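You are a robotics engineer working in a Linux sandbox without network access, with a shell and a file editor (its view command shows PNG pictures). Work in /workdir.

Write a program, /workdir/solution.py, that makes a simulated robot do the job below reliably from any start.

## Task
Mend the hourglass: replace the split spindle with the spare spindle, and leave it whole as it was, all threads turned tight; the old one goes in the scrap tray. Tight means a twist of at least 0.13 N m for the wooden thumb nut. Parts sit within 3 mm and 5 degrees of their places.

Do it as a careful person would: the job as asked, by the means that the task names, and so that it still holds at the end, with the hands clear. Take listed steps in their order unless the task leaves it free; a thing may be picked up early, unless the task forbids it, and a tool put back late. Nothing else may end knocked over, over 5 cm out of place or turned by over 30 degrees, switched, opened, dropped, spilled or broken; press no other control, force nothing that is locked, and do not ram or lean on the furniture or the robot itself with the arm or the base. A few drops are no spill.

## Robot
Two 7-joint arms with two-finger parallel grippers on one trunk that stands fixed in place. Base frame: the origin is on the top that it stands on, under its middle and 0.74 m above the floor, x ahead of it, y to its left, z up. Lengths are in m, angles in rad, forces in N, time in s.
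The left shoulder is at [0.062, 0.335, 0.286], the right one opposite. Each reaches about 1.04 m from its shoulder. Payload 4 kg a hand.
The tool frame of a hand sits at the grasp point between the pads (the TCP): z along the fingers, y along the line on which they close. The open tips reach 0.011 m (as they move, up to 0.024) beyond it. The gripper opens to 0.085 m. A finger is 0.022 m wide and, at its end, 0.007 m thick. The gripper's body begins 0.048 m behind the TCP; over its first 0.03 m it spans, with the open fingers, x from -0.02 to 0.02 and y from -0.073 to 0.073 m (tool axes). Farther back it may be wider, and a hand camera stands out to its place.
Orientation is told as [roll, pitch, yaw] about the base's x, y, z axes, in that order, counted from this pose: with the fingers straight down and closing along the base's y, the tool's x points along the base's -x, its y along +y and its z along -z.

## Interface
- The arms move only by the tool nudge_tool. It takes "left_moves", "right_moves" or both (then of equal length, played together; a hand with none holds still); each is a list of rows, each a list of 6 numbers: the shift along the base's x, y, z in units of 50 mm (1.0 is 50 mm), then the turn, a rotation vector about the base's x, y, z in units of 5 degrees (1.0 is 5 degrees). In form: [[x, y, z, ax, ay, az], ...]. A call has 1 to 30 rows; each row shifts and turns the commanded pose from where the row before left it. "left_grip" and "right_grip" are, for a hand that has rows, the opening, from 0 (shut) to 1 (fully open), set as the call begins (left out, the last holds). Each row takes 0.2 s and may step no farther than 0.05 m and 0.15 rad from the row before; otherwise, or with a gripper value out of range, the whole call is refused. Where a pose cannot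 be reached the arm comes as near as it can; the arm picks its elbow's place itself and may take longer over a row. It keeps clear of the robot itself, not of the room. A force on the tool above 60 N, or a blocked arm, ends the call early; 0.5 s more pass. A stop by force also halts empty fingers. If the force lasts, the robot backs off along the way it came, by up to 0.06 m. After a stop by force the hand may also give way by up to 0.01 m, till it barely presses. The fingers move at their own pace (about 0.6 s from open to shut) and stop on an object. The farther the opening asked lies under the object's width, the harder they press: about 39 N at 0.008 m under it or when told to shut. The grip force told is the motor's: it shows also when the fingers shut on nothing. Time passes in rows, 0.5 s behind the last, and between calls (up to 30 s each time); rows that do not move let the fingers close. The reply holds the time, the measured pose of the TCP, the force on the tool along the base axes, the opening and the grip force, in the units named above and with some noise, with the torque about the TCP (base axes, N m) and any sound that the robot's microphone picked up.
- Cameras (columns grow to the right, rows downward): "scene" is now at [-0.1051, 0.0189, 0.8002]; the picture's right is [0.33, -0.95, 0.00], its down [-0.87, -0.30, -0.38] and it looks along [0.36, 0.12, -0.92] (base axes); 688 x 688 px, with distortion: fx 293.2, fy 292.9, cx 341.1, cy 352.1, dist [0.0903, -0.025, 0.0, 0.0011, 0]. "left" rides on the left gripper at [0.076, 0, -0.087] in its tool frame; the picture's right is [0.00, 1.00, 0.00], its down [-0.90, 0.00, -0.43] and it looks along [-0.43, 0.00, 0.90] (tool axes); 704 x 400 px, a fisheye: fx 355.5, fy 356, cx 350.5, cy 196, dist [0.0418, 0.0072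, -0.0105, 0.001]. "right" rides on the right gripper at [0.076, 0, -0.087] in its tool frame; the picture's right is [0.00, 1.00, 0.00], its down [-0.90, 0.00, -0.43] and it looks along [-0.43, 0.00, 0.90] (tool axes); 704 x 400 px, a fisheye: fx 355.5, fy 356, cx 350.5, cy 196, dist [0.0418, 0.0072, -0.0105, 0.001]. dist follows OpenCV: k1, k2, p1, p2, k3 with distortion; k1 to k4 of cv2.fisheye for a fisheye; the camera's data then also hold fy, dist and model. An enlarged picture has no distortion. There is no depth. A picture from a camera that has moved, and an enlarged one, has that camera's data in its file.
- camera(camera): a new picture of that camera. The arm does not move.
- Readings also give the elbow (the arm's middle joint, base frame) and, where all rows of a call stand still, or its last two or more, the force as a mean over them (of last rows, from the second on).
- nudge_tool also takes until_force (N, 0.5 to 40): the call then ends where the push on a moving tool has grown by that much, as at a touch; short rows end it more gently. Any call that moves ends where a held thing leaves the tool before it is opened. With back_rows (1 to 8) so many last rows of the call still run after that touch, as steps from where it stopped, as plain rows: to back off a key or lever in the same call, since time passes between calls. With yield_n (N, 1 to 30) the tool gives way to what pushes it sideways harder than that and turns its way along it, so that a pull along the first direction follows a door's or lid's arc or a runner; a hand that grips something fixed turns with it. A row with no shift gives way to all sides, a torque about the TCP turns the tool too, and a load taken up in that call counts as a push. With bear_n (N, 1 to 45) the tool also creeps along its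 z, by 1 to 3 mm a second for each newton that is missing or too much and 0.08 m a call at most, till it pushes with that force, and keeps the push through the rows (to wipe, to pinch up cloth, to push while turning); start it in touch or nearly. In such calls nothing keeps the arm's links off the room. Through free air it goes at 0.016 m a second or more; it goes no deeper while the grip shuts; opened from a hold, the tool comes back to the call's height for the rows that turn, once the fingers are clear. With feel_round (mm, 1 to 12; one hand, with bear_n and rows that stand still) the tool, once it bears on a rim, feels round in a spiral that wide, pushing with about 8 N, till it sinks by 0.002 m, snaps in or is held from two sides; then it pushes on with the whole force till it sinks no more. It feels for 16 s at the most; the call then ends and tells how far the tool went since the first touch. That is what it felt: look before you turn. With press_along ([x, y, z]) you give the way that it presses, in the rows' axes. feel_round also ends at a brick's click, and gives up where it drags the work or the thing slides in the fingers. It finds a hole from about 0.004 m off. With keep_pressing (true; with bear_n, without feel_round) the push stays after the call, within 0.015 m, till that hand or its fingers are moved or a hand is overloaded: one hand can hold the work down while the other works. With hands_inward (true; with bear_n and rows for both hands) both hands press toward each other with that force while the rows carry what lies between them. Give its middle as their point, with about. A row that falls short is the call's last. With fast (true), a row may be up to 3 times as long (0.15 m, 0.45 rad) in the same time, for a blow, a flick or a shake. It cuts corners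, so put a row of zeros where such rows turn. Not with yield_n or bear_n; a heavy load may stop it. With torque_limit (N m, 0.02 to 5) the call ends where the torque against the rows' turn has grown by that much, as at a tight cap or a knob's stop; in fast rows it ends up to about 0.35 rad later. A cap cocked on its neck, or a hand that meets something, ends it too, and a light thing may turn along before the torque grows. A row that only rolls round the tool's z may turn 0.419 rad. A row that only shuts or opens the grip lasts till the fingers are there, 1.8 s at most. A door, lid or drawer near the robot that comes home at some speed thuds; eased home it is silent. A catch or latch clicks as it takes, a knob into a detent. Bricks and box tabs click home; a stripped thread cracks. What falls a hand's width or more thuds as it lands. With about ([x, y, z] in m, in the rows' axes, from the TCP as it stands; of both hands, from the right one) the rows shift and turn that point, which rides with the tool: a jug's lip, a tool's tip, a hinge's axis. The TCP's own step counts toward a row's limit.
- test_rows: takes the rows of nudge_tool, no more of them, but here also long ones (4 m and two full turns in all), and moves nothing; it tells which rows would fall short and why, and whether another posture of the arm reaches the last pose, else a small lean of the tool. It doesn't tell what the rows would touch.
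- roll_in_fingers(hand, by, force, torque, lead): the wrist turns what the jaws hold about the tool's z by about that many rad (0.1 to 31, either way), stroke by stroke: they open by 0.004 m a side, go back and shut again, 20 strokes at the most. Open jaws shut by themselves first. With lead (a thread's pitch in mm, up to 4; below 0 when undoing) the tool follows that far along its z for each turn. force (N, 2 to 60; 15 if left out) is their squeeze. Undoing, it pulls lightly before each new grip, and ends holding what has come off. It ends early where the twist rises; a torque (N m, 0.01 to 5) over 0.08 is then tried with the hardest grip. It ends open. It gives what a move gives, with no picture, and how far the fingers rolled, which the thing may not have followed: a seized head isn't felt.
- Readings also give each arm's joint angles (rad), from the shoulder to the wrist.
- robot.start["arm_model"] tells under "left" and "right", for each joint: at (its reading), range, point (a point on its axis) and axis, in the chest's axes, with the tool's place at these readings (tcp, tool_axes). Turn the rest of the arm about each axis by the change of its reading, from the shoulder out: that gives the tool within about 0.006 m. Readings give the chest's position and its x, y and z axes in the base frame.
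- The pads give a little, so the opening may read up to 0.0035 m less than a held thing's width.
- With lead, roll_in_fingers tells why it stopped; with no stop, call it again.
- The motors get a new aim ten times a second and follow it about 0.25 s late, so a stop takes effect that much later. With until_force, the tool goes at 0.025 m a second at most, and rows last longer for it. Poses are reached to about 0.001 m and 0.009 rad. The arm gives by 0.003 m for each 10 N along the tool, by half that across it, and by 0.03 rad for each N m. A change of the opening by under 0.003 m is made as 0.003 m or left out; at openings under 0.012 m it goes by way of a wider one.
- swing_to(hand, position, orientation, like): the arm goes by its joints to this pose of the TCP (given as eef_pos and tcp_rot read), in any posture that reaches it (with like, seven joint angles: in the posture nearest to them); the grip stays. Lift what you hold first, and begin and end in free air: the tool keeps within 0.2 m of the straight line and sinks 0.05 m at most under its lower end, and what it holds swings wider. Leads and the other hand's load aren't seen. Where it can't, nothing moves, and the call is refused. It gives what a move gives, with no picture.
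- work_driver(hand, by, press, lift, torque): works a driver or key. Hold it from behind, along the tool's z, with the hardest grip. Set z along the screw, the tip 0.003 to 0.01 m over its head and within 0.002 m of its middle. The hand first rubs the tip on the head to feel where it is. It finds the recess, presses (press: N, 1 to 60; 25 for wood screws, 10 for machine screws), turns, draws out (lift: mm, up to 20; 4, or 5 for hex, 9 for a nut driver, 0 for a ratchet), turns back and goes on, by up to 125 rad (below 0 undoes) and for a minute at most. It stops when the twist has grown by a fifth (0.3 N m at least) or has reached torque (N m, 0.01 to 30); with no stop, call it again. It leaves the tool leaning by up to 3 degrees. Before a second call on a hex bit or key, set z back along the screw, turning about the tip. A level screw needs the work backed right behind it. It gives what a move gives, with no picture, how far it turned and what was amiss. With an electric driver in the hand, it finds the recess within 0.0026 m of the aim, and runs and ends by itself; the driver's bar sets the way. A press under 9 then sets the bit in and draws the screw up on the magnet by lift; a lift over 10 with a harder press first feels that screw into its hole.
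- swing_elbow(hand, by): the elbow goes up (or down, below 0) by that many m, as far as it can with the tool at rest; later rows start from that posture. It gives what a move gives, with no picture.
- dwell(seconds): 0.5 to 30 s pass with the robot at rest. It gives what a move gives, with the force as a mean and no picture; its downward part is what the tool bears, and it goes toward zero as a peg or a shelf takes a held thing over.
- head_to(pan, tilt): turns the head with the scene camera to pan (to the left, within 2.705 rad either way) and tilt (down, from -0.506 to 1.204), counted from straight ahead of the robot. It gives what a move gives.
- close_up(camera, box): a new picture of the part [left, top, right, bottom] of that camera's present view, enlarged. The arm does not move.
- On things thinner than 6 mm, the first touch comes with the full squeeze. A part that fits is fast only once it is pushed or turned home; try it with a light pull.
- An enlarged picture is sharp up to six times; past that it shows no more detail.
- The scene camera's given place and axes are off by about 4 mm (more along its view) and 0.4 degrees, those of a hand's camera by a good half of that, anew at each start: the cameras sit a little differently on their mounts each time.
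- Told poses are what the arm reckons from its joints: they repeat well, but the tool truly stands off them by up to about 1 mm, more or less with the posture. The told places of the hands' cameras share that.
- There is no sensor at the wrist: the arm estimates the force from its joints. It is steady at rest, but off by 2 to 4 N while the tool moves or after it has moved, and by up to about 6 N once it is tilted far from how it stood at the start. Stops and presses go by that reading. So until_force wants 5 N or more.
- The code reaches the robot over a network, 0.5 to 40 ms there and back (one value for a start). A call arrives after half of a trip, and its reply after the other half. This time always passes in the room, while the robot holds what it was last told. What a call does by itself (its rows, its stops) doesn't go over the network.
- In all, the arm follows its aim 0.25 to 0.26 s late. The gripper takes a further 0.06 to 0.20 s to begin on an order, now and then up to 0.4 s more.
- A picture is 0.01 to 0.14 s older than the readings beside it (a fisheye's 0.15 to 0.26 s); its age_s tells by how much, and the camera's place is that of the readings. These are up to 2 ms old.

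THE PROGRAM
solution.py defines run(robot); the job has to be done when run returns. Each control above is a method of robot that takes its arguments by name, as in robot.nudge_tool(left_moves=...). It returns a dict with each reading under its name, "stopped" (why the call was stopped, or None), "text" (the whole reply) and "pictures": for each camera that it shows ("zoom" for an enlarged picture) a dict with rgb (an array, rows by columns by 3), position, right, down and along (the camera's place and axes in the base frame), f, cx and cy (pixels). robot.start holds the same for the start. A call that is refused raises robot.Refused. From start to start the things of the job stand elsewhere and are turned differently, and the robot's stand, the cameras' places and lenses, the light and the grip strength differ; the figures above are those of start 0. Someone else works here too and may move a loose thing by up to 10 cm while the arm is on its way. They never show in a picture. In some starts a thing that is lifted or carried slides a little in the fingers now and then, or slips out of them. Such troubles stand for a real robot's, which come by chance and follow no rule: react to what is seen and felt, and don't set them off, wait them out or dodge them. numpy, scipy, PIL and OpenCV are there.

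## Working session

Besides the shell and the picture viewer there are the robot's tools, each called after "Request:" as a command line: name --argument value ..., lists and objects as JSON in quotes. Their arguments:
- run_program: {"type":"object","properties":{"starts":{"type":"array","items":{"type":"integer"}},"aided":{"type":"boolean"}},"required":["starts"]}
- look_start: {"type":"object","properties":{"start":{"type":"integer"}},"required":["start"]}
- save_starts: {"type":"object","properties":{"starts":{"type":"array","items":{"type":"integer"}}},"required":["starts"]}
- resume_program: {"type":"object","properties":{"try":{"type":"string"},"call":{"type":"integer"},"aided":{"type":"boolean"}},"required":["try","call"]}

Start 0 reads:
time_s: 0.0
left_eef_pos: [0.3391, 0.1627, 0.4152]
left_tcp_rot: [0.0, 0.0, -0.002]
left_ft_force: [0.0, 0.1, -0.1]
left_wrist_torque: [-0.01, 0.0, -0.01]
left_finger_gap: 0.0851
left_gripper_force: 0.0
left_joint angles: [0.312, 0.035, -0.234, 1.478, 0.009, 1.628, 2.597]
left_elbow: [0.0741, 0.331, 0.706]
right_eef_pos: [0.3652, -0.0867, 0.3725]
right_tcp_rot: [0.0, 0.002, 0.0]
right_ft_force: [-0.1, 0.4, 0.1]
right_wrist_torque: [-0.07, -0.03, -0.04]
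right_finger_gap: 0.0851
right_gripper_force: 0.1
right_joint angles: [0.414, 0.201, -0.325, 1.435, 0.063, 1.517, 2.407]
right_elbow: [0.1369, -0.3021, 0.6991]
chest position: [-0.0001, 0.0001, 0.2856]
chest axes: [[1.0, 0.0, 0.0], [0.0, 1.0, 0.0], [0.0, 0.0, 1.0]]
head pan, tilt: [0.332, 1.176]
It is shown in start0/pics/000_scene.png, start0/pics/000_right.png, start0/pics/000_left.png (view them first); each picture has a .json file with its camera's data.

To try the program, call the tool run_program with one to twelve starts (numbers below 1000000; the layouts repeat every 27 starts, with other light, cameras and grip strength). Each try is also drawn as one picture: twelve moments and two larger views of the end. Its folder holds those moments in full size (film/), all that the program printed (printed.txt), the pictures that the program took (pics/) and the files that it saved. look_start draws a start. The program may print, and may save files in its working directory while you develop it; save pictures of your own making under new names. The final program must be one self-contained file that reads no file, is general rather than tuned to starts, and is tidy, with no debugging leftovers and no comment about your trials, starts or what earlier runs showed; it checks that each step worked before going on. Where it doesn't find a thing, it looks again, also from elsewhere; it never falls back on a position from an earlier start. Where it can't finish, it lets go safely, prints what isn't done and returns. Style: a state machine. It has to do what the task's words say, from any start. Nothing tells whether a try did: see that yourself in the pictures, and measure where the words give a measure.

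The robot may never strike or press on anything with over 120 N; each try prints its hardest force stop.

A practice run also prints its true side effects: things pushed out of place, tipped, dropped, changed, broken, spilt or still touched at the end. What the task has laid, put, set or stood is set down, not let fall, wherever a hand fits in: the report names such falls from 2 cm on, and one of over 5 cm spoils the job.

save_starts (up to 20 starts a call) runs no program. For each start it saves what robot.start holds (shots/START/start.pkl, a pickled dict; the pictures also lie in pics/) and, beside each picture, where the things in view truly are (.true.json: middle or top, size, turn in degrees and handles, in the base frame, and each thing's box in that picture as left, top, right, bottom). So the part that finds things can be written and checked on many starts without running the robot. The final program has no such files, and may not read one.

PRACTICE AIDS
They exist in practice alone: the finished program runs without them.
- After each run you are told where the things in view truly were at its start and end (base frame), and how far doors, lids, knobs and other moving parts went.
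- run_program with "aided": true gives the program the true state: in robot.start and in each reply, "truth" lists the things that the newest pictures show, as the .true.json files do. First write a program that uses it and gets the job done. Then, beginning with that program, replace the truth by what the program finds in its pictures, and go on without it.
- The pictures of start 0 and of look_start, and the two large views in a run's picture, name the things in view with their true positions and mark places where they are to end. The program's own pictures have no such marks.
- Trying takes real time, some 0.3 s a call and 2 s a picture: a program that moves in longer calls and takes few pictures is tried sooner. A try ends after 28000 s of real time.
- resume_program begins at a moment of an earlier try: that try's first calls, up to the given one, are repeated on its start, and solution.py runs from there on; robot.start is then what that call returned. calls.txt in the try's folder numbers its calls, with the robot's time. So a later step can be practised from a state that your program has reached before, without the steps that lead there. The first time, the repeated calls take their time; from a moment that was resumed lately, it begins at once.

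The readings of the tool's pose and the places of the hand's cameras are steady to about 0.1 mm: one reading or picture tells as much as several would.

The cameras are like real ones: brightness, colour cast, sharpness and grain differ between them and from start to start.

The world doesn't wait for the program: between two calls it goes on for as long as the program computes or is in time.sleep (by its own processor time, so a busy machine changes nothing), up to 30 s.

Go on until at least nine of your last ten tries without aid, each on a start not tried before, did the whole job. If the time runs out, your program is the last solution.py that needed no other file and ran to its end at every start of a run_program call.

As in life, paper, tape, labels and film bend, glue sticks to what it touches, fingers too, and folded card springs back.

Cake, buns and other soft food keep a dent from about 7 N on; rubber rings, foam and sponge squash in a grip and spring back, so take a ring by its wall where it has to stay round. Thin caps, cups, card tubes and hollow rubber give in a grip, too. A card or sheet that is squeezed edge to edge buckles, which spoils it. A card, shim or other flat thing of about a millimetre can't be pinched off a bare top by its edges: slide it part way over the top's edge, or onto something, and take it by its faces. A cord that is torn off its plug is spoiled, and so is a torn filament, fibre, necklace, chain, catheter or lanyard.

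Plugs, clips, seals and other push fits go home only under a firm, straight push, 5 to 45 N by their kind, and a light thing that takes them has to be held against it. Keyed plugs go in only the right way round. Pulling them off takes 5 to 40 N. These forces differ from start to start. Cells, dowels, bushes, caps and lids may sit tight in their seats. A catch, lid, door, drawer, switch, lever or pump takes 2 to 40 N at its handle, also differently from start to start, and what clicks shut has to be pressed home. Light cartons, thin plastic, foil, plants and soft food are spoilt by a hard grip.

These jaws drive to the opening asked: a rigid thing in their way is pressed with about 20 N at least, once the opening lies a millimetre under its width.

```bash
cd /workdir; ls -laR . | head -50; cat start0/pics/*.json; nproc; free -g; python3 -c "import cv2, numpy, scipy; print(cv2.__version__, numpy.__version__, scipy.__version__)"
```

```text
.:
total 16
drwxr-xr-x  4 agent agent 4096 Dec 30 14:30 .
drwxr-xr-x 22 root  root  4096 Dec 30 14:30 ..
drwxr-xr-x  2 agent agent 4096 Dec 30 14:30 pics
drwxr-xr-x  3 agent agent 4096 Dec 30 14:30 start0

./pics:
total 8
drwxr-xr-x 2 agent agent 4096 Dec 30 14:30 .
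drwxr-xr-x 4 agent agent 4096 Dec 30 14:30 ..

./start0:
total 12
drwxr-xr-x 3 agent agent 4096 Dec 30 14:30 .
drwxr-xr-x 4 agent agent 4096 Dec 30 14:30 ..
drwxr-xr-x 2 agent agent 4096 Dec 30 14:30 pics

./start0/pics:
total 1388
drwxr-xr-x 2 agent agent   4096 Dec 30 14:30 .
drwxr-xr-x 3 agent agent   4096 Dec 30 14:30 ..
-rw-r--r-- 1 agent agent    271 Jan  1  1970 000_left.json
-rw-r--r-- 1 agent agent 310094 Jan  1  1970 000_left.png
-rw-r--r-- 1 agent agent    269 Jan  1  1970 000_right.json
-rw-r--r-- 1 agent agent 402207 Jan  1  1970 000_right.png
-rw-r--r-- 1 agent agent    272 Jan  1  1970 000_scene.json
-rw-r--r-- 1 agent agent 681125 Jan  1  1970 000_scene.png
{"position": [0.2651, 0.1629, 0.5026], "right": [0.0003, 1.0, -0.0009], "down": [0.9032, 0.0001, 0.4293], "along": [0.4293, -0.0009, -0.9032], "f": 355.5, "cx": 350.5, "cy": 196.0, "fy": 356.0, "dist": [0.0418, 0.0072, -0.0105, 0.001], "model": "fisheye", "age_s": 0.158}{"position": [0.2896, -0.0862, 0.4599], "right": [-0.0017, 1.0, -0.0008], "down": [0.9035, 0.0018, 0.4285], "along": [0.4285, 0.0, -0.9035], "f": 355.5, "cx": 350.5, "cy": 196.0, "fy": 356.0, "dist": [0.0418, 0.0072, -0.0105, 0.001], "model": "fisheye", "age_s": 0.178}{"position": [-0.1051, 0.0189, 0.8002], "right": [0.3253, -0.9456, 0.0], "down": [-0.8732, -0.3004, -0.3839], "along": [0.363, 0.1249, -0.9234], "f": 293.2, "cx": 341.1, "cy": 352.1, "fy": 292.9, "dist": [0.0903, -0.025, 0.0, 0.0011, 0], "model": "radial", "age_s": 0.024}2
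               total        used        free      shared  buff/cache   available
Mem:               3           0           3           0           0           3
Swap:              0           0           0
4.12.0 2.3.5 1.16.1
```

View /workdir/start0/pics/000_scene.png

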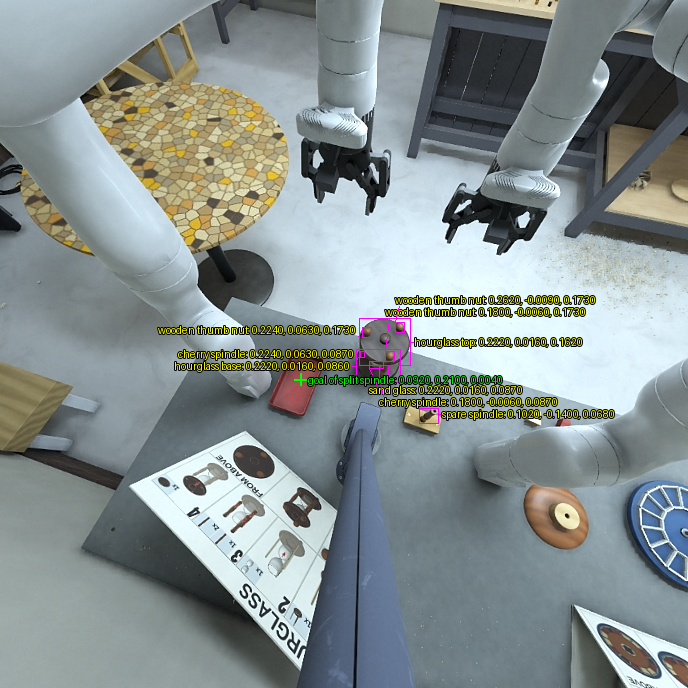

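View /workdir/start0/pics/000_right.png

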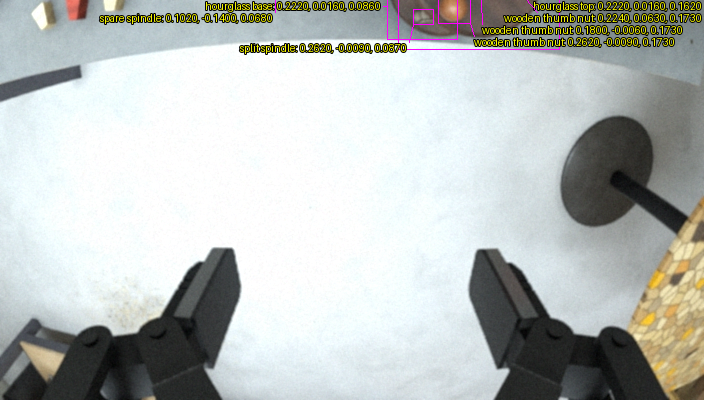

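View /workdir/start0/pics/000_left.png

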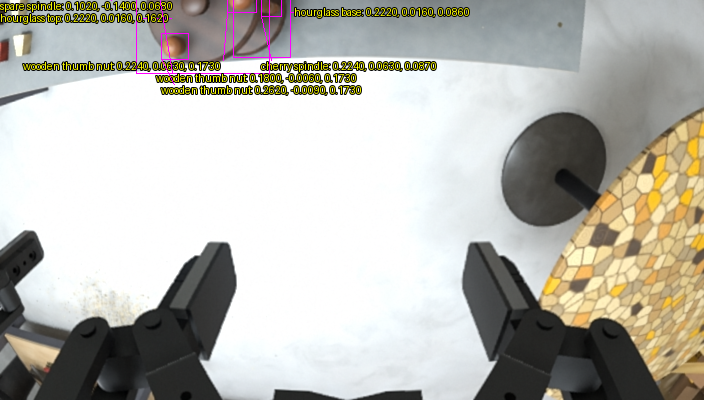

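Request:
save_starts --starts '[0,1,2,3,4,5,6,7,8,9,10,11,12,13,14,15,16,17,18,19]'

```text
shots/0: start.pkl, pics/000_scene.true.json, pics/000_right.true.json, pics/000_left.true.json
shots/1: start.pkl, pics/000_scene.true.json, pics/000_right.true.json, pics/000_left.true.json
shots/2: start.pkl, pics/000_scene.true.json, pics/000_right.true.json, pics/000_left.true.json
shots/3: start.pkl, pics/000_scene.true.json, pics/000_right.true.json, pics/000_left.true.json
shots/4: start.pkl, pics/000_scene.true.json, pics/000_right.true.json, pics/000_left.true.json
shots/5: start.pkl, pics/000_scene.true.json, pics/000_right.true.json, pics/000_left.true.json
shots/6: start.pkl, pics/000_scene.true.json, pics/000_right.true.json, pics/000_left.true.json
shots/7: start.pkl, pics/000_scene.true.json, pics/000_right.true.json, pics/000_left.true.json
shots/8: start.pkl, pics/000_scene.true.json, pics/000_right.true.json, pics/000_left.true.json
shots/9: start.pkl, pics/000_scene.true.json, pics/000_right.true.json, pics/000_left.true.json
shots/10: start.pkl, pics/000_scene.true.json, pics/000_right.true.json, pics/000_left.true.json
shots/11: start.pkl, pics/000_scene.true.json, pics/000_right.true.json, pics/000_left.true.json
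shots/12: start.pkl, pics/000_scene.true.json, pics/000_right.true.json, pics/000_left.true.json
shots/13: start.pkl, pics/000_scene.true.json, pics/000_right.true.json, pics/000_left.true.json
shots/14: start.pkl, pics/000_scene.true.json, pics/000_right.true.json, pics/000_left.true.json
shots/15: start.pkl, pics/000_scene.true.json, pics/000_right.true.json, pics/000_left.true.json
shots/16: start.pkl, pics/000_scene.true.json, pics/000_right.true.json, pics/000_left.true.json
shots/17: start.pkl, pics/000_scene.true.json, pics/000_right.true.json, pics/000_left.true.json
shots/18: start.pkl, pics/000_scene.true.json, pics/000_right.true.json, pics/000_left.true.json
shots/19: start.pkl, pics/000_scene.true.json, pics/000_right.true.json, pics/000_left.true.json
```

Request:
look_start --start 1

```text
time_s: 0.0
left_eef_pos: [0.4228, 0.1796, 0.3453]
left_tcp_rot: [0.0, 0.002, 0.002]
left_ft_force: [0.3, 0.5, -0.3]
left_wrist_torque: [-0.11, 0.02, -0.01]
left_finger_gap: 0.0853
left_gripper_force: 0.1
left_joint angles: [-0.051, 0.243, -0.571, 1.497, 0.131, 1.442, 2.616]
left_elbow: [0.1571, 0.3411, 0.6952]
right_eef_pos: [0.4308, -0.1603, 0.3662]
right_tcp_rot: [0.0, 0.0, 0.0]
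right_ft_force: [0.1, -0.1, 0.1]
right_wrist_torque: [0.01, 0.0, 0.0]
right_finger_gap: 0.0853
right_gripper_force: 0.0
right_joint angles: [-0.061, 0.29, -0.677, 1.393, 0.18, 1.522, 2.539]
right_elbow: [0.176, -0.344, 0.69]
chest position: [0.0001, 0.0, 0.2859]
chest axes: [[1.0, 0.0004, 0.0], [-0.0004, 1.0, 0.0], [0.0, 0.0, 1.0]]
head pan, tilt: [-0.099, 1.201]
pictures: runs/002_start1/pics/000_scene.png, runs/002_start1/pics/000_right.png, runs/002_start1/pics/000_left.png
```

```bash
cd /workdir; for f in scene right left; do python3 -c "
import json
d=json.load(open('shots/0/pics/000_$f.true.json'))
print(type(d))
for t in (d if isinstance(d,list) else d.items()): print(t)
"; done; python3 -c "
import pickle
d=pickle.load(open('shots/0/start.pkl','rb'))
for k,v in d.items():
    if k=='pictures':
        for c,p in v.items(): print(c,{a:(b.shape if a=='rgb' else b) for a,b in p.items()})
    else: print(k,repr(v))
"; ls shots/0/pics
```

```text
<class 'dict'>
('time_s', 0.0)
('things', [{'name': 'hourglass base', 'centre': [0.222, 0.016, 0.086], 'size': [0.123, 0.123, 0.171], 'yaw': 58.0, 'tilt': 0, 'foot_top_z': [0.0, 0.171], 'box': [356, 349, 400, 382]}, {'name': 'sand glass', 'centre': [0.222, 0.016, 0.087], 'size': [0.052, 0.052, 0.127], 'yaw': 58.0, 'tilt': 0, 'foot_top_z': [0.023, 0.15], 'box': [369, 361, 383, 368]}, {'name': 'cherry spindle', 'centre': [0.224, 0.063, 0.087], 'size': [0.014, 0.015, 0.12], 'yaw': 58.0, 'tilt': 0, 'foot_top_z': [0.027, 0.147], 'box': [360, 351, 364, 357]}, {'name': 'cherry spindle', 'centre': [0.18, -0.006, 0.087], 'size': [0.014, 0.015, 0.12], 'yaw': 58.0, 'tilt': 0, 'foot_top_z': [0.027, 0.147], 'box': [379, 365, 388, 378]}, {'name': 'spare spindle', 'centre': [0.102, -0.14, 0.068], 'size': [0.014, 0.015, 0.12], 'yaw': 90.0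, 'tilt': 0, 'foot_top_z': [0.008, 0.128], 'box': [419, 408, 438, 423]}, {'name': 'hourglass top', 'centre': [0.222, 0.016, 0.162], 'size': [0.123, 0.123, 0.031], 'yaw': 58.0, 'tilt': 0, 'foot_top_z': [0.147, 0.178], 'box': [359, 318, 410, 365]}, {'name': 'wooden thumb nut', 'centre': [0.224, 0.063, 0.173], 'size': [0.021, 0.022, 0.022], 'yaw': 58.0, 'tilt': 0, 'foot_top_z': [0.162, 0.184], 'box': [362, 327, 371, 337]}, {'name': 'wooden thumb nut', 'centre': [0.18, -0.006, 0.173], 'size': [0.021, 0.022, 0.022], 'yaw': 58.0, 'tilt': 0, 'foot_top_z': [0.162, 0.184], 'box': [385, 351, 394, 361]}, {'name': 'wooden thumb nut', 'centre': [0.262, -0.009, 0.173], 'size': [0.021, 0.022, 0.022], 'yaw': 58.0, 'tilt': 0, 'foot_top_z': [0.162, 0.184], 'box': [395, 322, 404, 332]}, {'name': 'split spindle', 'centre': [0.262, -0.009, 0.087], 'size': [0.014, 0.015, 0.12], 'yaw': 58.0, 'tilt': 0, 'foot_top_z': [0.027, 0.147]}, {'name': 'scrap tray', 'top': [0.092, 0.21, 0.004], 'size': [0.164, 0.094], 'yaw': 180.0}])
<class 'dict'>
('time_s', 0.0)
('things', [{'name': 'hourglass base', 'centre': [0.222, 0.016, 0.086], 'size': [0.123, 0.123, 0.171], 'yaw': 58.0, 'tilt': 0, 'foot_top_z': [0.0, 0.171], 'box': [387, -54, 457, 39]}, {'name': 'sand glass', 'centre': [0.222, 0.016, 0.087], 'size': [0.052, 0.052, 0.127], 'yaw': 58.0, 'tilt': 0, 'foot_top_z': [0.023, 0.15]}, {'name': 'cherry spindle', 'centre': [0.224, 0.063, 0.087], 'size': [0.014, 0.015, 0.12], 'yaw': 58.0, 'tilt': 0, 'foot_top_z': [0.027, 0.147]}, {'name': 'cherry spindle', 'centre': [0.18, -0.006, 0.087], 'size': [0.014, 0.015, 0.12], 'yaw': 58.0, 'tilt': 0, 'foot_top_z': [0.027, 0.147]}, {'name': 'spare spindle', 'centre': [0.102, -0.14, 0.068], 'size': [0.014, 0.015, 0.12], 'yaw': 90.0, 'tilt': 0, 'foot_top_z': [0.008, 0.128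], 'box': [279, -161, 319, -104]}, {'name': 'hourglass top', 'centre': [0.222, 0.016, 0.162], 'size': [0.123, 0.123, 0.031], 'yaw': 58.0, 'tilt': 0, 'foot_top_z': [0.147, 0.178], 'box': [398, -111, 559, 49]}, {'name': 'wooden thumb nut', 'centre': [0.224, 0.063, 0.173], 'size': [0.021, 0.022, 0.022], 'yaw': 58.0, 'tilt': 0, 'foot_top_z': [0.162, 0.184], 'box': [519, -44, 555, -9]}, {'name': 'wooden thumb nut', 'centre': [0.18, -0.006, 0.173], 'size': [0.021, 0.022, 0.022], 'yaw': 58.0, 'tilt': 0, 'foot_top_z': [0.162, 0.184], 'box': [442, -106, 478, -72]}, {'name': 'wooden thumb nut', 'centre': [0.262, -0.009, 0.173], 'size': [0.021, 0.022, 0.022], 'yaw': 58.0, 'tilt': 0, 'foot_top_z': [0.162, 0.184], 'box': [438, -7, 470, 23]}, {'name': 'split spindle', 'centre': [0.262, -0.009, 0.087], 'size': [0.014, 0.015, 0.12], 'yaw': 58.0, 'tilt': 0, 'foot_top_z': [0.027, 0.147], 'box': [413, 9, 433, 24]}, {'name': 'scrap tray', 'top': [0.092, 0.21, 0.004], 'size': [0.164, 0.094], 'yaw': 180.0}])
<class 'dict'>
('time_s', 0.0)
('things', [{'name': 'hourglass base', 'centre': [0.222, 0.016, 0.086], 'size': [0.123, 0.123, 0.171], 'yaw': 58.0, 'tilt': 0, 'foot_top_z': [0.0, 0.171], 'box': [233, -37, 290, 57]}, {'name': 'sand glass', 'centre': [0.222, 0.016, 0.087], 'size': [0.052, 0.052, 0.127], 'yaw': 58.0, 'tilt': 0, 'foot_top_z': [0.023, 0.15]}, {'name': 'cherry spindle', 'centre': [0.224, 0.063, 0.087], 'size': [0.014, 0.015, 0.12], 'yaw': 58.0, 'tilt': 0, 'foot_top_z': [0.027, 0.147], 'box': [261, -2, 281, 16]}, {'name': 'cherry spindle', 'centre': [0.18, -0.006, 0.087], 'size': [0.014, 0.015, 0.12], 'yaw': 58.0, 'tilt': 0, 'foot_top_z': [0.027, 0.147]}, {'name': 'spare spindle', 'centre': [0.102, -0.14, 0.068], 'size': [0.014, 0.015, 0.12], 'yaw': 90.0, 'tilt': 0, 'foot_top_z':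 [0.008, 0.128], 'box': [72, -95, 151, -31]}, {'name': 'hourglass top', 'centre': [0.222, 0.016, 0.162], 'size': [0.123, 0.123, 0.031], 'yaw': 58.0, 'tilt': 0, 'foot_top_z': [0.147, 0.178], 'box': [136, -66, 269, 73]}, {'name': 'wooden thumb nut', 'centre': [0.224, 0.063, 0.173], 'size': [0.021, 0.022, 0.022], 'yaw': 58.0, 'tilt': 0, 'foot_top_z': [0.162, 0.184], 'box': [227, -14, 256, 12]}, {'name': 'wooden thumb nut', 'centre': [0.18, -0.006, 0.173], 'size': [0.021, 0.022, 0.022], 'yaw': 58.0, 'tilt': 0, 'foot_top_z': [0.162, 0.184], 'box': [156, -51, 188, -21]}, {'name': 'wooden thumb nut', 'centre': [0.262, -0.009, 0.173], 'size': [0.021, 0.022, 0.022], 'yaw': 58.0, 'tilt': 0, 'foot_top_z': [0.162, 0.184], 'box': [161, 33, 188, 59]}, {'name': 'split spindle', 'centre': [0.262, -0.009, 0.087], 'size': [0.014, 0.015, 0.12], 'yaw': 58.0, 'tilt': 0, 'foot_top_z': [0.027, 0.147]}, {'name': 'scrap tray', 'top': [0.092, 0.21, 0.004], 'size': [0.164, 0.094], 'yaw': 180.0}])
stopped None
text 'time_s: 0.0\nleft_eef_pos: [0.3391, 0.1627, 0.4152]\nleft_tcp_rot: [0.0, 0.0, -0.002]\nleft_ft_force: [0.0, 0.1, -0.1]\nleft_wrist_torque: [-0.01, 0.0, -0.01]\nleft_finger_gap: 0.0851\nleft_gripper_force: 0.0\nleft_joint angles: [0.312, 0.035, -0.234, 1.478, 0.009, 1.628, 2.597]\nleft_elbow: [0.0741, 0.331, 0.706]\nright_eef_pos: [0.3652, -0.0867, 0.3725]\nright_tcp_rot: [0.0, 0.002, 0.0]\nright_ft_force: [-0.1, 0.4, 0.1]\nright_wrist_torque: [-0.07, -0.03, -0.04]\nright_finger_gap: 0.0851\nright_gripper_force: 0.1\nright_joint angles: [0.414, 0.201, -0.325, 1.435, 0.063, 1.517, 2.407]\nright_elbow: [0.1369, -0.3021, 0.6991]\nchest position: [-0.0001, 0.0001, 0.2856]\nchest axes: [[1.0, 0.0, 0.0], [0.0, 1.0, 0.0], [0.0, 0.0, 1.0]]\nhead pan, tilt: [0.332, 1.176]'
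time_s 0.0
left_eef_pos [0.3391, 0.1627, 0.4152]
left_tcp_rot [0.0, 0.0, -0.002]
left_ft_force [0.0, 0.1, -0.1]
left_wrist_torque [-0.01, 0.0, -0.01]
left_finger_gap 0.0851
left_gripper_force 0.0
left_joint angles [0.312, 0.035, -0.234, 1.478, 0.009, 1.628, 2.597]
left_elbow [0.0741, 0.331, 0.706]
right_eef_pos [0.3652, -0.0867, 0.3725]
right_tcp_rot [0.0, 0.002, 0.0]
right_ft_force [-0.1, 0.4, 0.1]
right_wrist_torque [-0.07, -0.03, -0.04]
right_finger_gap 0.0851
right_gripper_force 0.1
right_joint angles [0.414, 0.201, -0.325, 1.435, 0.063, 1.517, 2.407]
right_elbow [0.1369, -0.3021, 0.6991]
chest position [-0.0001, 0.0001, 0.2856]
chest axes [[1.0, 0.0, 0.0], [0.0, 1.0, 0.0], [0.0, 0.0, 1.0]]
head pan, tilt [0.332, 1.176]
scene {'position': array([-0.1051,  0.0189,  0.8002]), 'right': array([ 0.3253, -0.9456,  0.    ]), 'down': array([-0.8732, -0.3004, -0.3839]), 'along': array([ 0.363 ,  0.1249, -0.9234]), 'f': 293.2, 'cx': 341.1, 'cy': 352.1, 'fy': 292.9, 'dist': array([ 0.0903, -0.025 ,  0.    ,  0.0011,  0.    ]), 'model': 'radial', 'age_s': 0.024, 'rgb': (688, 688, 3)}
right {'position': array([ 0.2896, -0.0862,  0.4599]), 'right': array([-1.7e-03,  1.0e+00, -8.0e-04]), 'down': array([0.9035, 0.0018, 0.4285]), 'along': array([ 0.4285,  0.    , -0.9035]), 'f': 355.5, 'cx': 350.5, 'cy': 196.0, 'fy': 356.0, 'dist': array([ 0.0418,  0.0072, -0.0105,  0.001 ]), 'model': 'fisheye', 'age_s': 0.178, 'rgb': (400, 704, 3)}
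left {'position': array([0.2651, 0.1629, 0.5026]), 'right': array([ 3.e-04,  1.e+00, -9.e-04]), 'down': array([9.032e-01, 1.000e-04, 4.293e-01]), 'along': array([ 4.293e-01, -9.000e-04, -9.032e-01]), 'f': 355.5, 'cx': 350.5, 'cy': 196.0, 'fy': 356.0, 'dist': array([ 0.0418,  0.0072, -0.0105,  0.001 ]), 'model': 'fisheye', 'age_s': 0.158, 'rgb': (400, 704, 3)}
arm_model {'left': {'at': [0.31276, 0.03491, -0.23335, 1.47882, 0.00803, 1.62857, 2.59705], 'range': [[-3.05433, 3.05433], [-2.19911, 2.19911], [-3.05433, 3.05433], [0.03491, 2.53073], [-3.05433, 3.05433], [-2.04204, 2.04204], [-3.05433, 3.05433]], 'point': [[0.06, 0.33, -0.1283], [0.0617, 0.3351, 0.0], [0.0706, 0.3389, 0.2103], [0.0743, 0.3312, 0.4206], [0.2489, 0.2178, 0.4327], [0.3392, 0.1628, 0.4388], [0.3391, 0.1626, 0.2714]], 'axis': [[0.0, 0.0, -1.0], [0.3077, 0.9515, 0.0], [0.0332, -0.0108, 0.9994], [0.5192, 0.8546, -0.0081], [0.8534, -0.518, 0.0579], [0.5188, 0.8549, -0.0001], [0.0001, -0.0002, -1.0]], 'slides': [False, False, False, False, False, False, False], 'tcp': [0.3391, 0.1626, 0.1293], 'tool_axes': [[-1.0, 0.001, -0.0001], [0.001, 1.0, -0.0002], [0.0001, -0.0002, -1.0]]}, 'right': {'at': [0.41312, 0.20089, -0.32515, 1.43431, 0.06301, 1.51756, 2.40698], 'range': [[-3.05433, 3.05433], [-2.19911, 2.19911], [-3.05433, 3.05433], [0.03491, 2.53073], [-3.05433, 3.05433], [-2.04204, 2.04204], [-3.05433, 3.05433]], 'point': [[0.06, -0.33, -0.1283], [0.0622, -0.3349, 0.0], [0.1032, -0.3239, 0.2062], [0.1373, -0.3023, 0.4127], [0.2874, -0.1579, 0.4019], [0.3657, -0.0868, 0.3962], [0.3654, -0.0867, 0.2288]], 'axis': [[0.0, 0.0, 1.0], [-0.4014, 0.9159, 0.0], [-0.1827, -0.0801, -0.9799], [-0.6671, 0.7423, 0.0637], [-0.7404, -0.67, 0.0539], [-0.671, 0.7415, 0.0008], [0.001, -0.0001, 1.0]], 'slides': [False, False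, False, False, False, False, False], 'tcp': [0.3653, -0.0867, 0.0867], 'tool_axes': [[-1.0, -0.0009, 0.001], [-0.0009, 1.0, 0.0001], [-0.001, 0.0001, -1.0]]}}
000_left.json
000_left.png
000_left.true.json
000_right.json
000_right.png
000_right.true.json
000_scene.json
000_scene.png
000_scene.true.json
```

View /workdir/runs/002_start1/pics/000_scene.png

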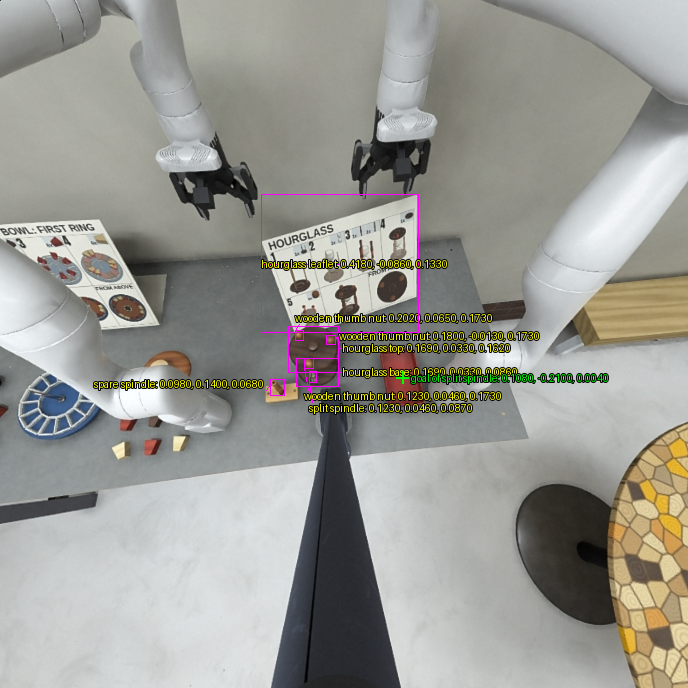

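Request:
save_starts --starts '[20,21,22,23,24,25,26]'

```text
shots/20: start.pkl, pics/000_scene.true.json, pics/000_right.true.json, pics/000_left.true.json
shots/21: start.pkl, pics/000_scene.true.json, pics/000_right.true.json, pics/000_left.true.json
shots/22: start.pkl, pics/000_scene.true.json, pics/000_right.true.json, pics/000_left.true.json
shots/23: start.pkl, pics/000_scene.true.json, pics/000_right.true.json, pics/000_left.true.json
shots/24: start.pkl, pics/000_scene.true.json, pics/000_right.true.json, pics/000_left.true.json
shots/25: start.pkl, pics/000_scene.true.json, pics/000_right.true.json, pics/000_left.true.json
shots/26: start.pkl, pics/000_scene.true.json, pics/000_right.true.json, pics/000_left.true.json
```

```bash
cd /workdir; cat > survey.py <<'E'
import json,pickle,numpy as np
from PIL import Image
for s in range(27):
    d=json.load(open(f'shots/{s}/pics/000_scene.true.json'))['things']
    st=pickle.load(open(f'shots/{s}/start.pkl','rb'))
    print(s,'L',st['left_eef_pos'],'R',st['right_eef_pos'],'cam',st['pictures']['scene']['position'],st['head pan, tilt'], 'chest',st['chest position'])
    for t in d:
        if t['name'] in('hourglass base','spare spindle','split spindle','scrap tray') or t['name'] not in ('sand glass','cherry spindle','hourglass top','wooden thumb nut'):
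            print('    ',t['name'],t.get('centre',t.get('top')),t['size'],t['yaw'])
E
python3 survey.py
python3 -c "
from PIL import Image
for k in range(3):
    im=Image.new('RGB',(3*600,3*480))
    for i in range(9):
        s=k*9+i
        a=Image.open(f'shots/{s}/pics/000_scene.png').crop((144,200,544,520)).resize((600,480),Image.LANCZOS)
        im.paste(a,((i%3)*600,(i//3)*480))
    im.save(f'pics/ov{k}.png')
"
```

```text
0 L [0.3391, 0.1627, 0.4152] R [0.3652, -0.0867, 0.3725] cam [-0.1051  0.0189  0.8002] [0.332, 1.176] chest [-0.0001, 0.0001, 0.2856]
     hourglass base [0.222, 0.016, 0.086] [0.123, 0.123, 0.171] 58.0
     spare spindle [0.102, -0.14, 0.068] [0.014, 0.015, 0.12] 90.0
     split spindle [0.262, -0.009, 0.087] [0.014, 0.015, 0.12] 58.0
     scrap tray [0.092, 0.21, 0.004] [0.164, 0.094] 180.0
1 L [0.4228, 0.1796, 0.3453] R [0.4308, -0.1603, 0.3662] cam [-0.1036 -0.0056  0.7981] [-0.099, 1.201] chest [0.0001, 0.0, 0.2859]
     hourglass base [0.169, 0.033, 0.086] [0.123, 0.123, 0.171] -106.0
     spare spindle [0.098, 0.14, 0.068] [0.014, 0.015, 0.12] -90.0
     split spindle [0.123, 0.046, 0.087] [0.014, 0.015, 0.12] -106.0
     scrap tray [0.108, -0.21, 0.004] [0.164, 0.094] 0.0
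     hourglass leaflet [0.418, -0.086, 0.133] [0.42, 0.193, 0.265] -75.0
2 L [0.4525, 0.0817, 0.3341] R [0.3571, -0.2898, 0.4045] cam [-0.1048  0.0113  0.7988] [0.201, 1.201] chest [0.0001, -0.0002, 0.2858]
     hourglass base [0.185, -0.065, 0.086] [0.123, 0.123, 0.171] 52.0
     spare spindle [0.202, -0.19, 0.068] [0.014, 0.015, 0.12] 90.0
     split spindle [0.222, -0.094, 0.087] [0.014, 0.015, 0.12] 52.0
     scrap tray [0.192, 0.16, 0.004] [0.164, 0.094] 180.0
     scrap tray [0.192, 0.16, 0.015] [0.17, 0.1, 0.03] 180.0
     pale segment [0.307, -0.46, 0.011] [0.036, 0.031, 0.022] 172.0
     pale segment [0.237, -0.46, 0.011] [0.036, 0.031, 0.022] 173.0
3 L [0.3676, 0.0791, 0.384] R [0.4033, -0.2211, 0.3647] cam [-0.1008 -0.0187  0.8033] [-0.304, 1.122] chest [-0.0001, 0.0, 0.2858]
     hourglass base [0.177, -0.008, 0.086] [0.123, 0.123, 0.171] -122.0
     spare spindle [0.098, 0.14, 0.068] [0.014, 0.015, 0.12] -90.0
     split spindle [0.137, 0.017, 0.087] [0.014, 0.015, 0.12] -122.0
     scrap tray [0.108, -0.21, 0.004] [0.164, 0.094] 0.0
     hourglass leaflet [0.397, -0.102, 0.133] [0.42, 0.193, 0.265] -84.0
4 L [0.334, 0.1723, 0.4095] R [0.3522, -0.132, 0.429] cam [-0.0994 -0.0047  0.8024] [-0.079, 1.14] chest [0.0, 0.0001, 0.2858]
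     hourglass base [0.148, 0.014, 0.086] [0.123, 0.123, 0.171] -120.0
     spare spindle [0.048, 0.19, 0.068] [0.014, 0.015, 0.12] -90.0
     split spindle [0.107, 0.037, 0.087] [0.014, 0.015, 0.12] -120.0
     scrap tray [0.058, -0.16, 0.004] [0.164, 0.094] 0.0
     hourglass leaflet [0.368, -0.178, 0.133] [0.42, 0.193, 0.265] -88.0
5 L [0.3762, 0.015, 0.4416] R [0.3464, -0.3029, 0.421] cam [-0.0999 -0.0204  0.8046] [-0.326, 1.103] chest [0.0002, -0.0001, 0.2858]
     hourglass base [0.28, -0.075, 0.086] [0.123, 0.123, 0.171] 31.0
     spare spindle [0.152, -0.24, 0.068] [0.014, 0.015, 0.12] 90.0
     split spindle [0.304, -0.116, 0.087] [0.014, 0.015, 0.12] 31.0
     scrap tray [0.142, 0.11, 0.004] [0.164, 0.094] 180.0
6 L [0.3755, -0.0322, 0.4413] R [0.3103, -0.4461, 0.4382] cam [-0.1042 -0.0083  0.7988] [-0.148, 1.201] chest [0.0001, -0.0001, 0.2858]
     hourglass base [0.205, -0.22, 0.086] [0.123, 0.123, 0.171] 45.0
     spare spindle [0.102, -0.19, 0.068] [0.014, 0.015, 0.12] 90.0
     split spindle [0.238, -0.253, 0.087] [0.014, 0.015, 0.12] 45.0
     scrap tray [0.187, -0.02, 0.004] [0.164, 0.094] -95.0
     pale segment [0.207, -0.46, 0.011] [0.036, 0.031, 0.022] 172.0
     red segment [0.207, -0.53, 0.011] [0.036, 0.031, 0.022] 175.0
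7 L [0.3645, 0.0933, 0.4378] R [0.3398, -0.1614, 0.4353] cam [-0.1042 -0.0207  0.8012] [-0.356, 1.159] chest [0.0001, -0.0002, 0.2859]
     hourglass base [0.169, 0.0, 0.086] [0.123, 0.123, 0.171] -128.0
     spare spindle [0.098, 0.14, 0.068] [0.014, 0.015, 0.12] -90.0
     split spindle [0.132, 0.029, 0.087] [0.014, 0.015, 0.12] -128.0
     scrap tray [0.108, -0.21, 0.004] [0.164, 0.094] 0.0
     hourglass leaflet [0.43, -0.194, 0.133] [0.42, 0.193, 0.265] -75.0
8 L [0.3861, 0.2498, 0.3625] R [0.363, -0.0985, 0.3759] cam [-0.1039  0.006   0.7988] [0.106, 1.201] chest [0.0, -0.0, 0.2859]
     hourglass base [0.149, 0.042, 0.086] [0.123, 0.123, 0.171] -81.0
     spare spindle [0.048, 0.19, 0.068] [0.014, 0.015, 0.12] -90.0
     split spindle [0.102, 0.035, 0.087] [0.014, 0.015, 0.12] -81.0
     scrap tray [0.058, -0.16, 0.004] [0.164, 0.094] 0.0
     hourglass leaflet [0.361, -0.098, 0.133] [0.42, 0.193, 0.265] -85.0
9 L [0.4568, 0.0544, 0.3877] R [0.298, -0.23, 0.431] cam [-0.105   0.0008  0.7978] [0.016, 1.218] chest [-0.0002, 0.0002, 0.2859]
     hourglass base [0.188, -0.051, 0.086] [0.123, 0.123, 0.171] -114.0
     spare spindle [0.098, 0.14, 0.068] [0.014, 0.015, 0.12] -90.0
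     split spindle [0.145, -0.031, 0.087] [0.014, 0.015, 0.12] -114.0
     scrap tray [0.108, -0.21, 0.004] [0.164, 0.094] 0.0
     hourglass leaflet [0.453, -0.156, 0.133] [0.42, 0.193, 0.265] -99.0
10 L [0.3289, 0.3211, 0.3936] R [0.369, -0.0723, 0.4317] cam [-0.0947 -0.0014  0.8063] [-0.021, 1.077] chest [0.0, 0.0002, 0.2857]
     hourglass base [0.177, 0.072, 0.086] [0.123, 0.123, 0.171] -126.0
     spare spindle [0.098, 0.14, 0.068] [0.014, 0.015, 0.12] -90.0
     split spindle [0.139, 0.1, 0.087] [0.014, 0.015, 0.12] -127.0
     scrap tray [0.108, -0.21, 0.004] [0.164, 0.094] 0.0
     hourglass leaflet [0.46, -0.075, 0.133] [0.42, 0.193, 0.265] -81.0
     bowl foot [0.203, 0.475, 0.02] [0.133, 0.133, 0.04] -90.0
11 L [0.4569, 0.4293, 0.3656] R [0.3745, -0.0336, 0.3428] cam [-0.1037  0.0024  0.7989] [0.044, 1.201] chest [-0.0, 0.0001, 0.2857]
     hourglass base [0.185, 0.046, 0.086] [0.123, 0.123, 0.171] 99.0
     spare spindle [0.102, -0.14, 0.068] [0.014, 0.015, 0.12] 90.0
     split spindle [0.231, 0.054, 0.087] [0.014, 0.015, 0.12] 99.0
     scrap tray [0.092, 0.21, 0.004] [0.164, 0.094] 180.0
12 L [0.3731, -0.055, 0.4427] R [0.4249, -0.4614, 0.3964] cam [-0.0951 -0.0132  0.8049] [-0.201, 1.075] chest [-0.0003, -0.0001, 0.2861]
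     hourglass base [0.165, -0.075, 0.086] [0.123, 0.123, 0.171] -84.0
     spare spindle [0.098, 0.14, 0.068] [0.014, 0.015, 0.12] -90.0
     split spindle [0.119, -0.08, 0.087] [0.014, 0.015, 0.12] -84.0
     scrap tray [0.108, -0.21, 0.004] [0.164, 0.094] 0.0
     hourglass leaflet [0.41, -0.196, 0.133] [0.42, 0.193, 0.265] -102.0
13 L [0.3871, 0.2479, 0.3923] R [0.3683, -0.079, 0.4379] cam [-0.1049  0.0117  0.7988] [0.209, 1.201] chest [-0.0002, 0.0, 0.2858]
     hourglass base [0.23, 0.014, 0.086] [0.123, 0.123, 0.171] 123.0
     spare spindle [0.202, -0.14, 0.068] [0.014, 0.015, 0.12] 90.0
     split spindle [0.269, 0.039, 0.087] [0.014, 0.015, 0.12] 123.0
     scrap tray [0.192, 0.21, 0.004] [0.164, 0.094] 180.0
     scrap tray [0.192, 0.21, 0.015] [0.17, 0.1, 0.03] 180.0
14 L [0.3686, 0.0763, 0.3912] R [0.3087, -0.2148, 0.4027] cam [-0.0994  0.0017  0.8021] [0.03, 1.143] chest [-0.0001, 0.0001, 0.2857]
     hourglass base [0.15, -0.022, 0.086] [0.123, 0.123, 0.171] -126.0
     spare spindle [0.098, 0.14, 0.068] [0.014, 0.015, 0.12] -90.0
     split spindle [0.112, 0.006, 0.087] [0.014, 0.015, 0.12] -126.0
     scrap tray [0.108, -0.21, 0.004] [0.164, 0.094] 0.0
     hourglass leaflet [0.411, -0.09, 0.133] [0.42, 0.193, 0.265] -96.0
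     scrap tray [0.108, -0.21, 0.015] [0.17, 0.1, 0.03] 0.0
15 L [0.361, 0.1056, 0.4027] R [0.3371, -0.1666, 0.3985] cam [-0.1043 -0.0092  0.7989] [-0.162, 1.201] chest [-0.0, 0.0001, 0.2858]
     hourglass base [0.18, -0.008, 0.086] [0.123, 0.123, 0.171] -89.0
     spare spindle [0.048, 0.19, 0.068] [0.014, 0.015, 0.12] -90.0
     split spindle [0.133, -0.009, 0.087] [0.014, 0.015, 0.12] -89.0
     scrap tray [0.058, -0.16, 0.004] [0.164, 0.094] 0.0
     hourglass leaflet [0.395, -0.18, 0.133] [0.42, 0.193, 0.265] -94.0
16 L [0.3305, 0.1796, 0.4098] R [0.4278, -0.1686, 0.3408] cam [-0.1089  0.0239  0.7988] [0.438, 1.201] chest [0.0, -0.0, 0.2857]
     hourglass base [0.197, -0.016, 0.086] [0.123, 0.123, 0.171] 65.0
     spare spindle [0.102, -0.14, 0.068] [0.014, 0.015, 0.12] 90.0
     split spindle [0.24, -0.036, 0.087] [0.014, 0.015, 0.12] 65.0
     scrap tray [0.092, 0.21, 0.004] [0.164, 0.094] 180.0
17 L [0.417, 0.1938, 0.3417] R [0.35, -0.1373, 0.4273] cam [-0.1037  0.0011  0.7988] [0.019, 1.201] chest [0.0001, -0.0001, 0.2859]
     hourglass base [0.172, 0.039, 0.086] [0.123, 0.123, 0.171] -76.0
     spare spindle [0.098, 0.14, 0.068] [0.014, 0.015, 0.12] -90.0
     split spindle [0.126, 0.027, 0.087] [0.014, 0.015, 0.12] -76.0
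     scrap tray [0.08, -0.132, 0.004] [0.164, 0.094] 178.0
     hourglass leaflet [0.423, -0.115, 0.133] [0.42, 0.193, 0.265] -73.0
18 L [0.4534, -0.0767, 0.3698] R [0.4103, -0.4743, 0.3833] cam [-0.1056 -0.0148  0.7988] [-0.265, 1.201] chest [-0.0001, 0.0003, 0.2857]
     hourglass base [0.056, -0.148, 0.086] [0.123, 0.123, 0.171] 121.0
     spare spindle [0.152, -0.14, 0.068] [0.014, 0.015, 0.12] 90.0
     split spindle [0.096, -0.124, 0.087] [0.014, 0.015, 0.12] 121.0
     scrap tray [0.194, 0.045, 0.004] [0.164, 0.094] 148.0
     red segment [0.257, -0.48, 0.011] [0.036, 0.031, 0.022] 175.0
     pale segment [0.257, -0.41, 0.011] [0.036, 0.031, 0.022] 172.0
     pale segment [0.257, -0.55, 0.011] [0.036, 0.031, 0.022] -157.0
     dark segment [0.187, -0.48, 0.011] [0.036, 0.031, 0.022] 171.0
     pale segment [0.187, -0.41, 0.011] [0.036, 0.031, 0.022] 173.0
19 L [0.3571, 0.1192, 0.3802] R [0.3059, -0.2182, 0.4132] cam [-0.105   0.0127  0.7988] [0.227, 1.201] chest [-0.0001, 0.0, 0.2858]
     hourglass base [0.172, -0.041, 0.086] [0.123, 0.123, 0.171] 84.0
     spare spindle [0.052, -0.19, 0.068] [0.014, 0.015, 0.12] 90.0
     split spindle [0.219, -0.045, 0.087] [0.014, 0.015, 0.12] 84.0
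     scrap tray [0.042, 0.16, 0.004] [0.164, 0.094] 180.0
20 L [0.3785, 0.5002, 0.3931] R [0.4573, 0.0466, 0.3691] cam [-0.1061  0.0165  0.7988] [0.297, 1.201] chest [0.0, 0.0001, 0.2857]
     hourglass base [0.163, 0.134, 0.086] [0.123, 0.123, 0.171] -83.0
     spare spindle [0.048, 0.19, 0.068] [0.014, 0.015, 0.12] -90.0
     split spindle [0.117, 0.128, 0.087] [0.014, 0.015, 0.12] -83.0
     scrap tray [0.058, -0.16, 0.004] [0.164, 0.094] 0.0
     hourglass leaflet [0.411, -0.112, 0.133] [0.42, 0.193, 0.265] -85.0
     bowl foot [0.153, 0.525, 0.02] [0.133, 0.133, 0.04] -90.0
21 L [0.3743, 0.2683, 0.3976] R [0.3682, -0.0775, 0.381] cam [-0.1024  0.0035  0.7998] [0.059, 1.182] chest [-0.0002, 0.0, 0.2858]
     hourglass base [0.163, 0.043, 0.086] [0.123, 0.123, 0.171] -34.0
     spare spindle [0.048, 0.19, 0.068] [0.014, 0.015, 0.12] -90.0
     split spindle [0.136, 0.004, 0.087] [0.014, 0.015, 0.12] -34.0
     scrap tray [0.058, -0.16, 0.004] [0.164, 0.094] 0.0
     hourglass leaflet [0.403, -0.125, 0.133] [0.42, 0.193, 0.265] -85.0
22 L [0.3662, 0.084, 0.4379] R [0.3328, -0.1749, 0.4119] cam [-0.104   0.0062  0.7988] [0.11, 1.201] chest [-0.0, -0.0001, 0.2858]
     hourglass base [0.233, -0.032, 0.086] [0.123, 0.123, 0.171] 99.0
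     spare spindle [0.152, -0.19, 0.068] [0.014, 0.015, 0.12] 90.0
     scrap tray [0.142, 0.16, 0.004] [0.164, 0.094] 180.0
23 L [0.3732, -0.0521, 0.4434] R [0.3905, -0.4905, 0.4145] cam [-0.1057 -0.0108  0.7981] [-0.197, 1.213] chest [0.0002, -0.0, 0.286]
     hourglass base [0.082, -0.147, 0.086] [0.123, 0.123, 0.171] 67.0
     spare spindle [0.152, -0.24, 0.068] [0.014, 0.015, 0.12] 90.0
     split spindle [0.125, -0.165, 0.087] [0.014, 0.015, 0.12] 67.0
     scrap tray [0.185, 0.033, 0.004] [0.164, 0.094] 153.0
     pale segment [0.257, -0.51, 0.011] [0.036, 0.031, 0.022] 172.0
     red segment [0.257, -0.58, 0.011] [0.036, 0.031, 0.022] 175.0
24 L [0.3749, -0.0308, 0.4437] R [0.4141, -0.4711, 0.3915] cam [-0.1069 -0.0118  0.7975] [-0.22, 1.225] chest [0.0001, 0.0, 0.2857]
     hourglass base [0.137, -0.049, 0.086] [0.123, 0.123, 0.171] -92.0
     spare spindle [0.098, 0.14, 0.068] [0.014, 0.015, 0.12] -90.0
     split spindle [0.09, -0.047, 0.087] [0.014, 0.015, 0.12] -92.0
     scrap tray [0.108, -0.21, 0.004] [0.164, 0.094] 0.0
     hourglass leaflet [0.446, -0.113, 0.133] [0.42, 0.193, 0.265] -102.0
25 L [0.4566, 0.0553, 0.4252] R [0.3479, -0.3005, 0.3482] cam [-0.1064 -0.0207  0.7996] [-0.368, 1.185] chest [0.0001, 0.0002, 0.2857]
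     hourglass base [0.16, -0.024, 0.086] [0.123, 0.123, 0.171] -123.0
     spare spindle [0.098, 0.14, 0.068] [0.014, 0.015, 0.12] -90.0
     split spindle [0.12, 0.002, 0.087] [0.014, 0.015, 0.12] -123.0
     scrap tray [0.108, -0.21, 0.004] [0.164, 0.094] 0.0
     hourglass leaflet [0.471, -0.152, 0.133] [0.42, 0.193, 0.265] -84.0
     scrap tray [0.108, -0.21, 0.015] [0.17, 0.1, 0.03] 0.0
26 L [0.3762, -0.0038, 0.4427] R [0.3725, -0.4798, 0.3918] cam [-0.1061  0.0164  0.7988] [0.293, 1.201] chest [-0.0001, 0.0, 0.2859]
     hourglass base [0.15, -0.106, 0.086] [0.123, 0.123, 0.171] 101.0
     spare spindle [0.052, -0.19, 0.068] [0.014, 0.015, 0.12] 90.0
     split spindle [0.196, -0.097, 0.087] [0.014, 0.015, 0.12] 101.0
     scrap tray [0.042, 0.16, 0.004] [0.164, 0.094] 180.0
     pale segment [0.157, -0.46, 0.011] [0.036, 0.031, 0.022] 172.0
     red segment [0.157, -0.53, 0.011] [0.036, 0.031, 0.022] 175.0
```

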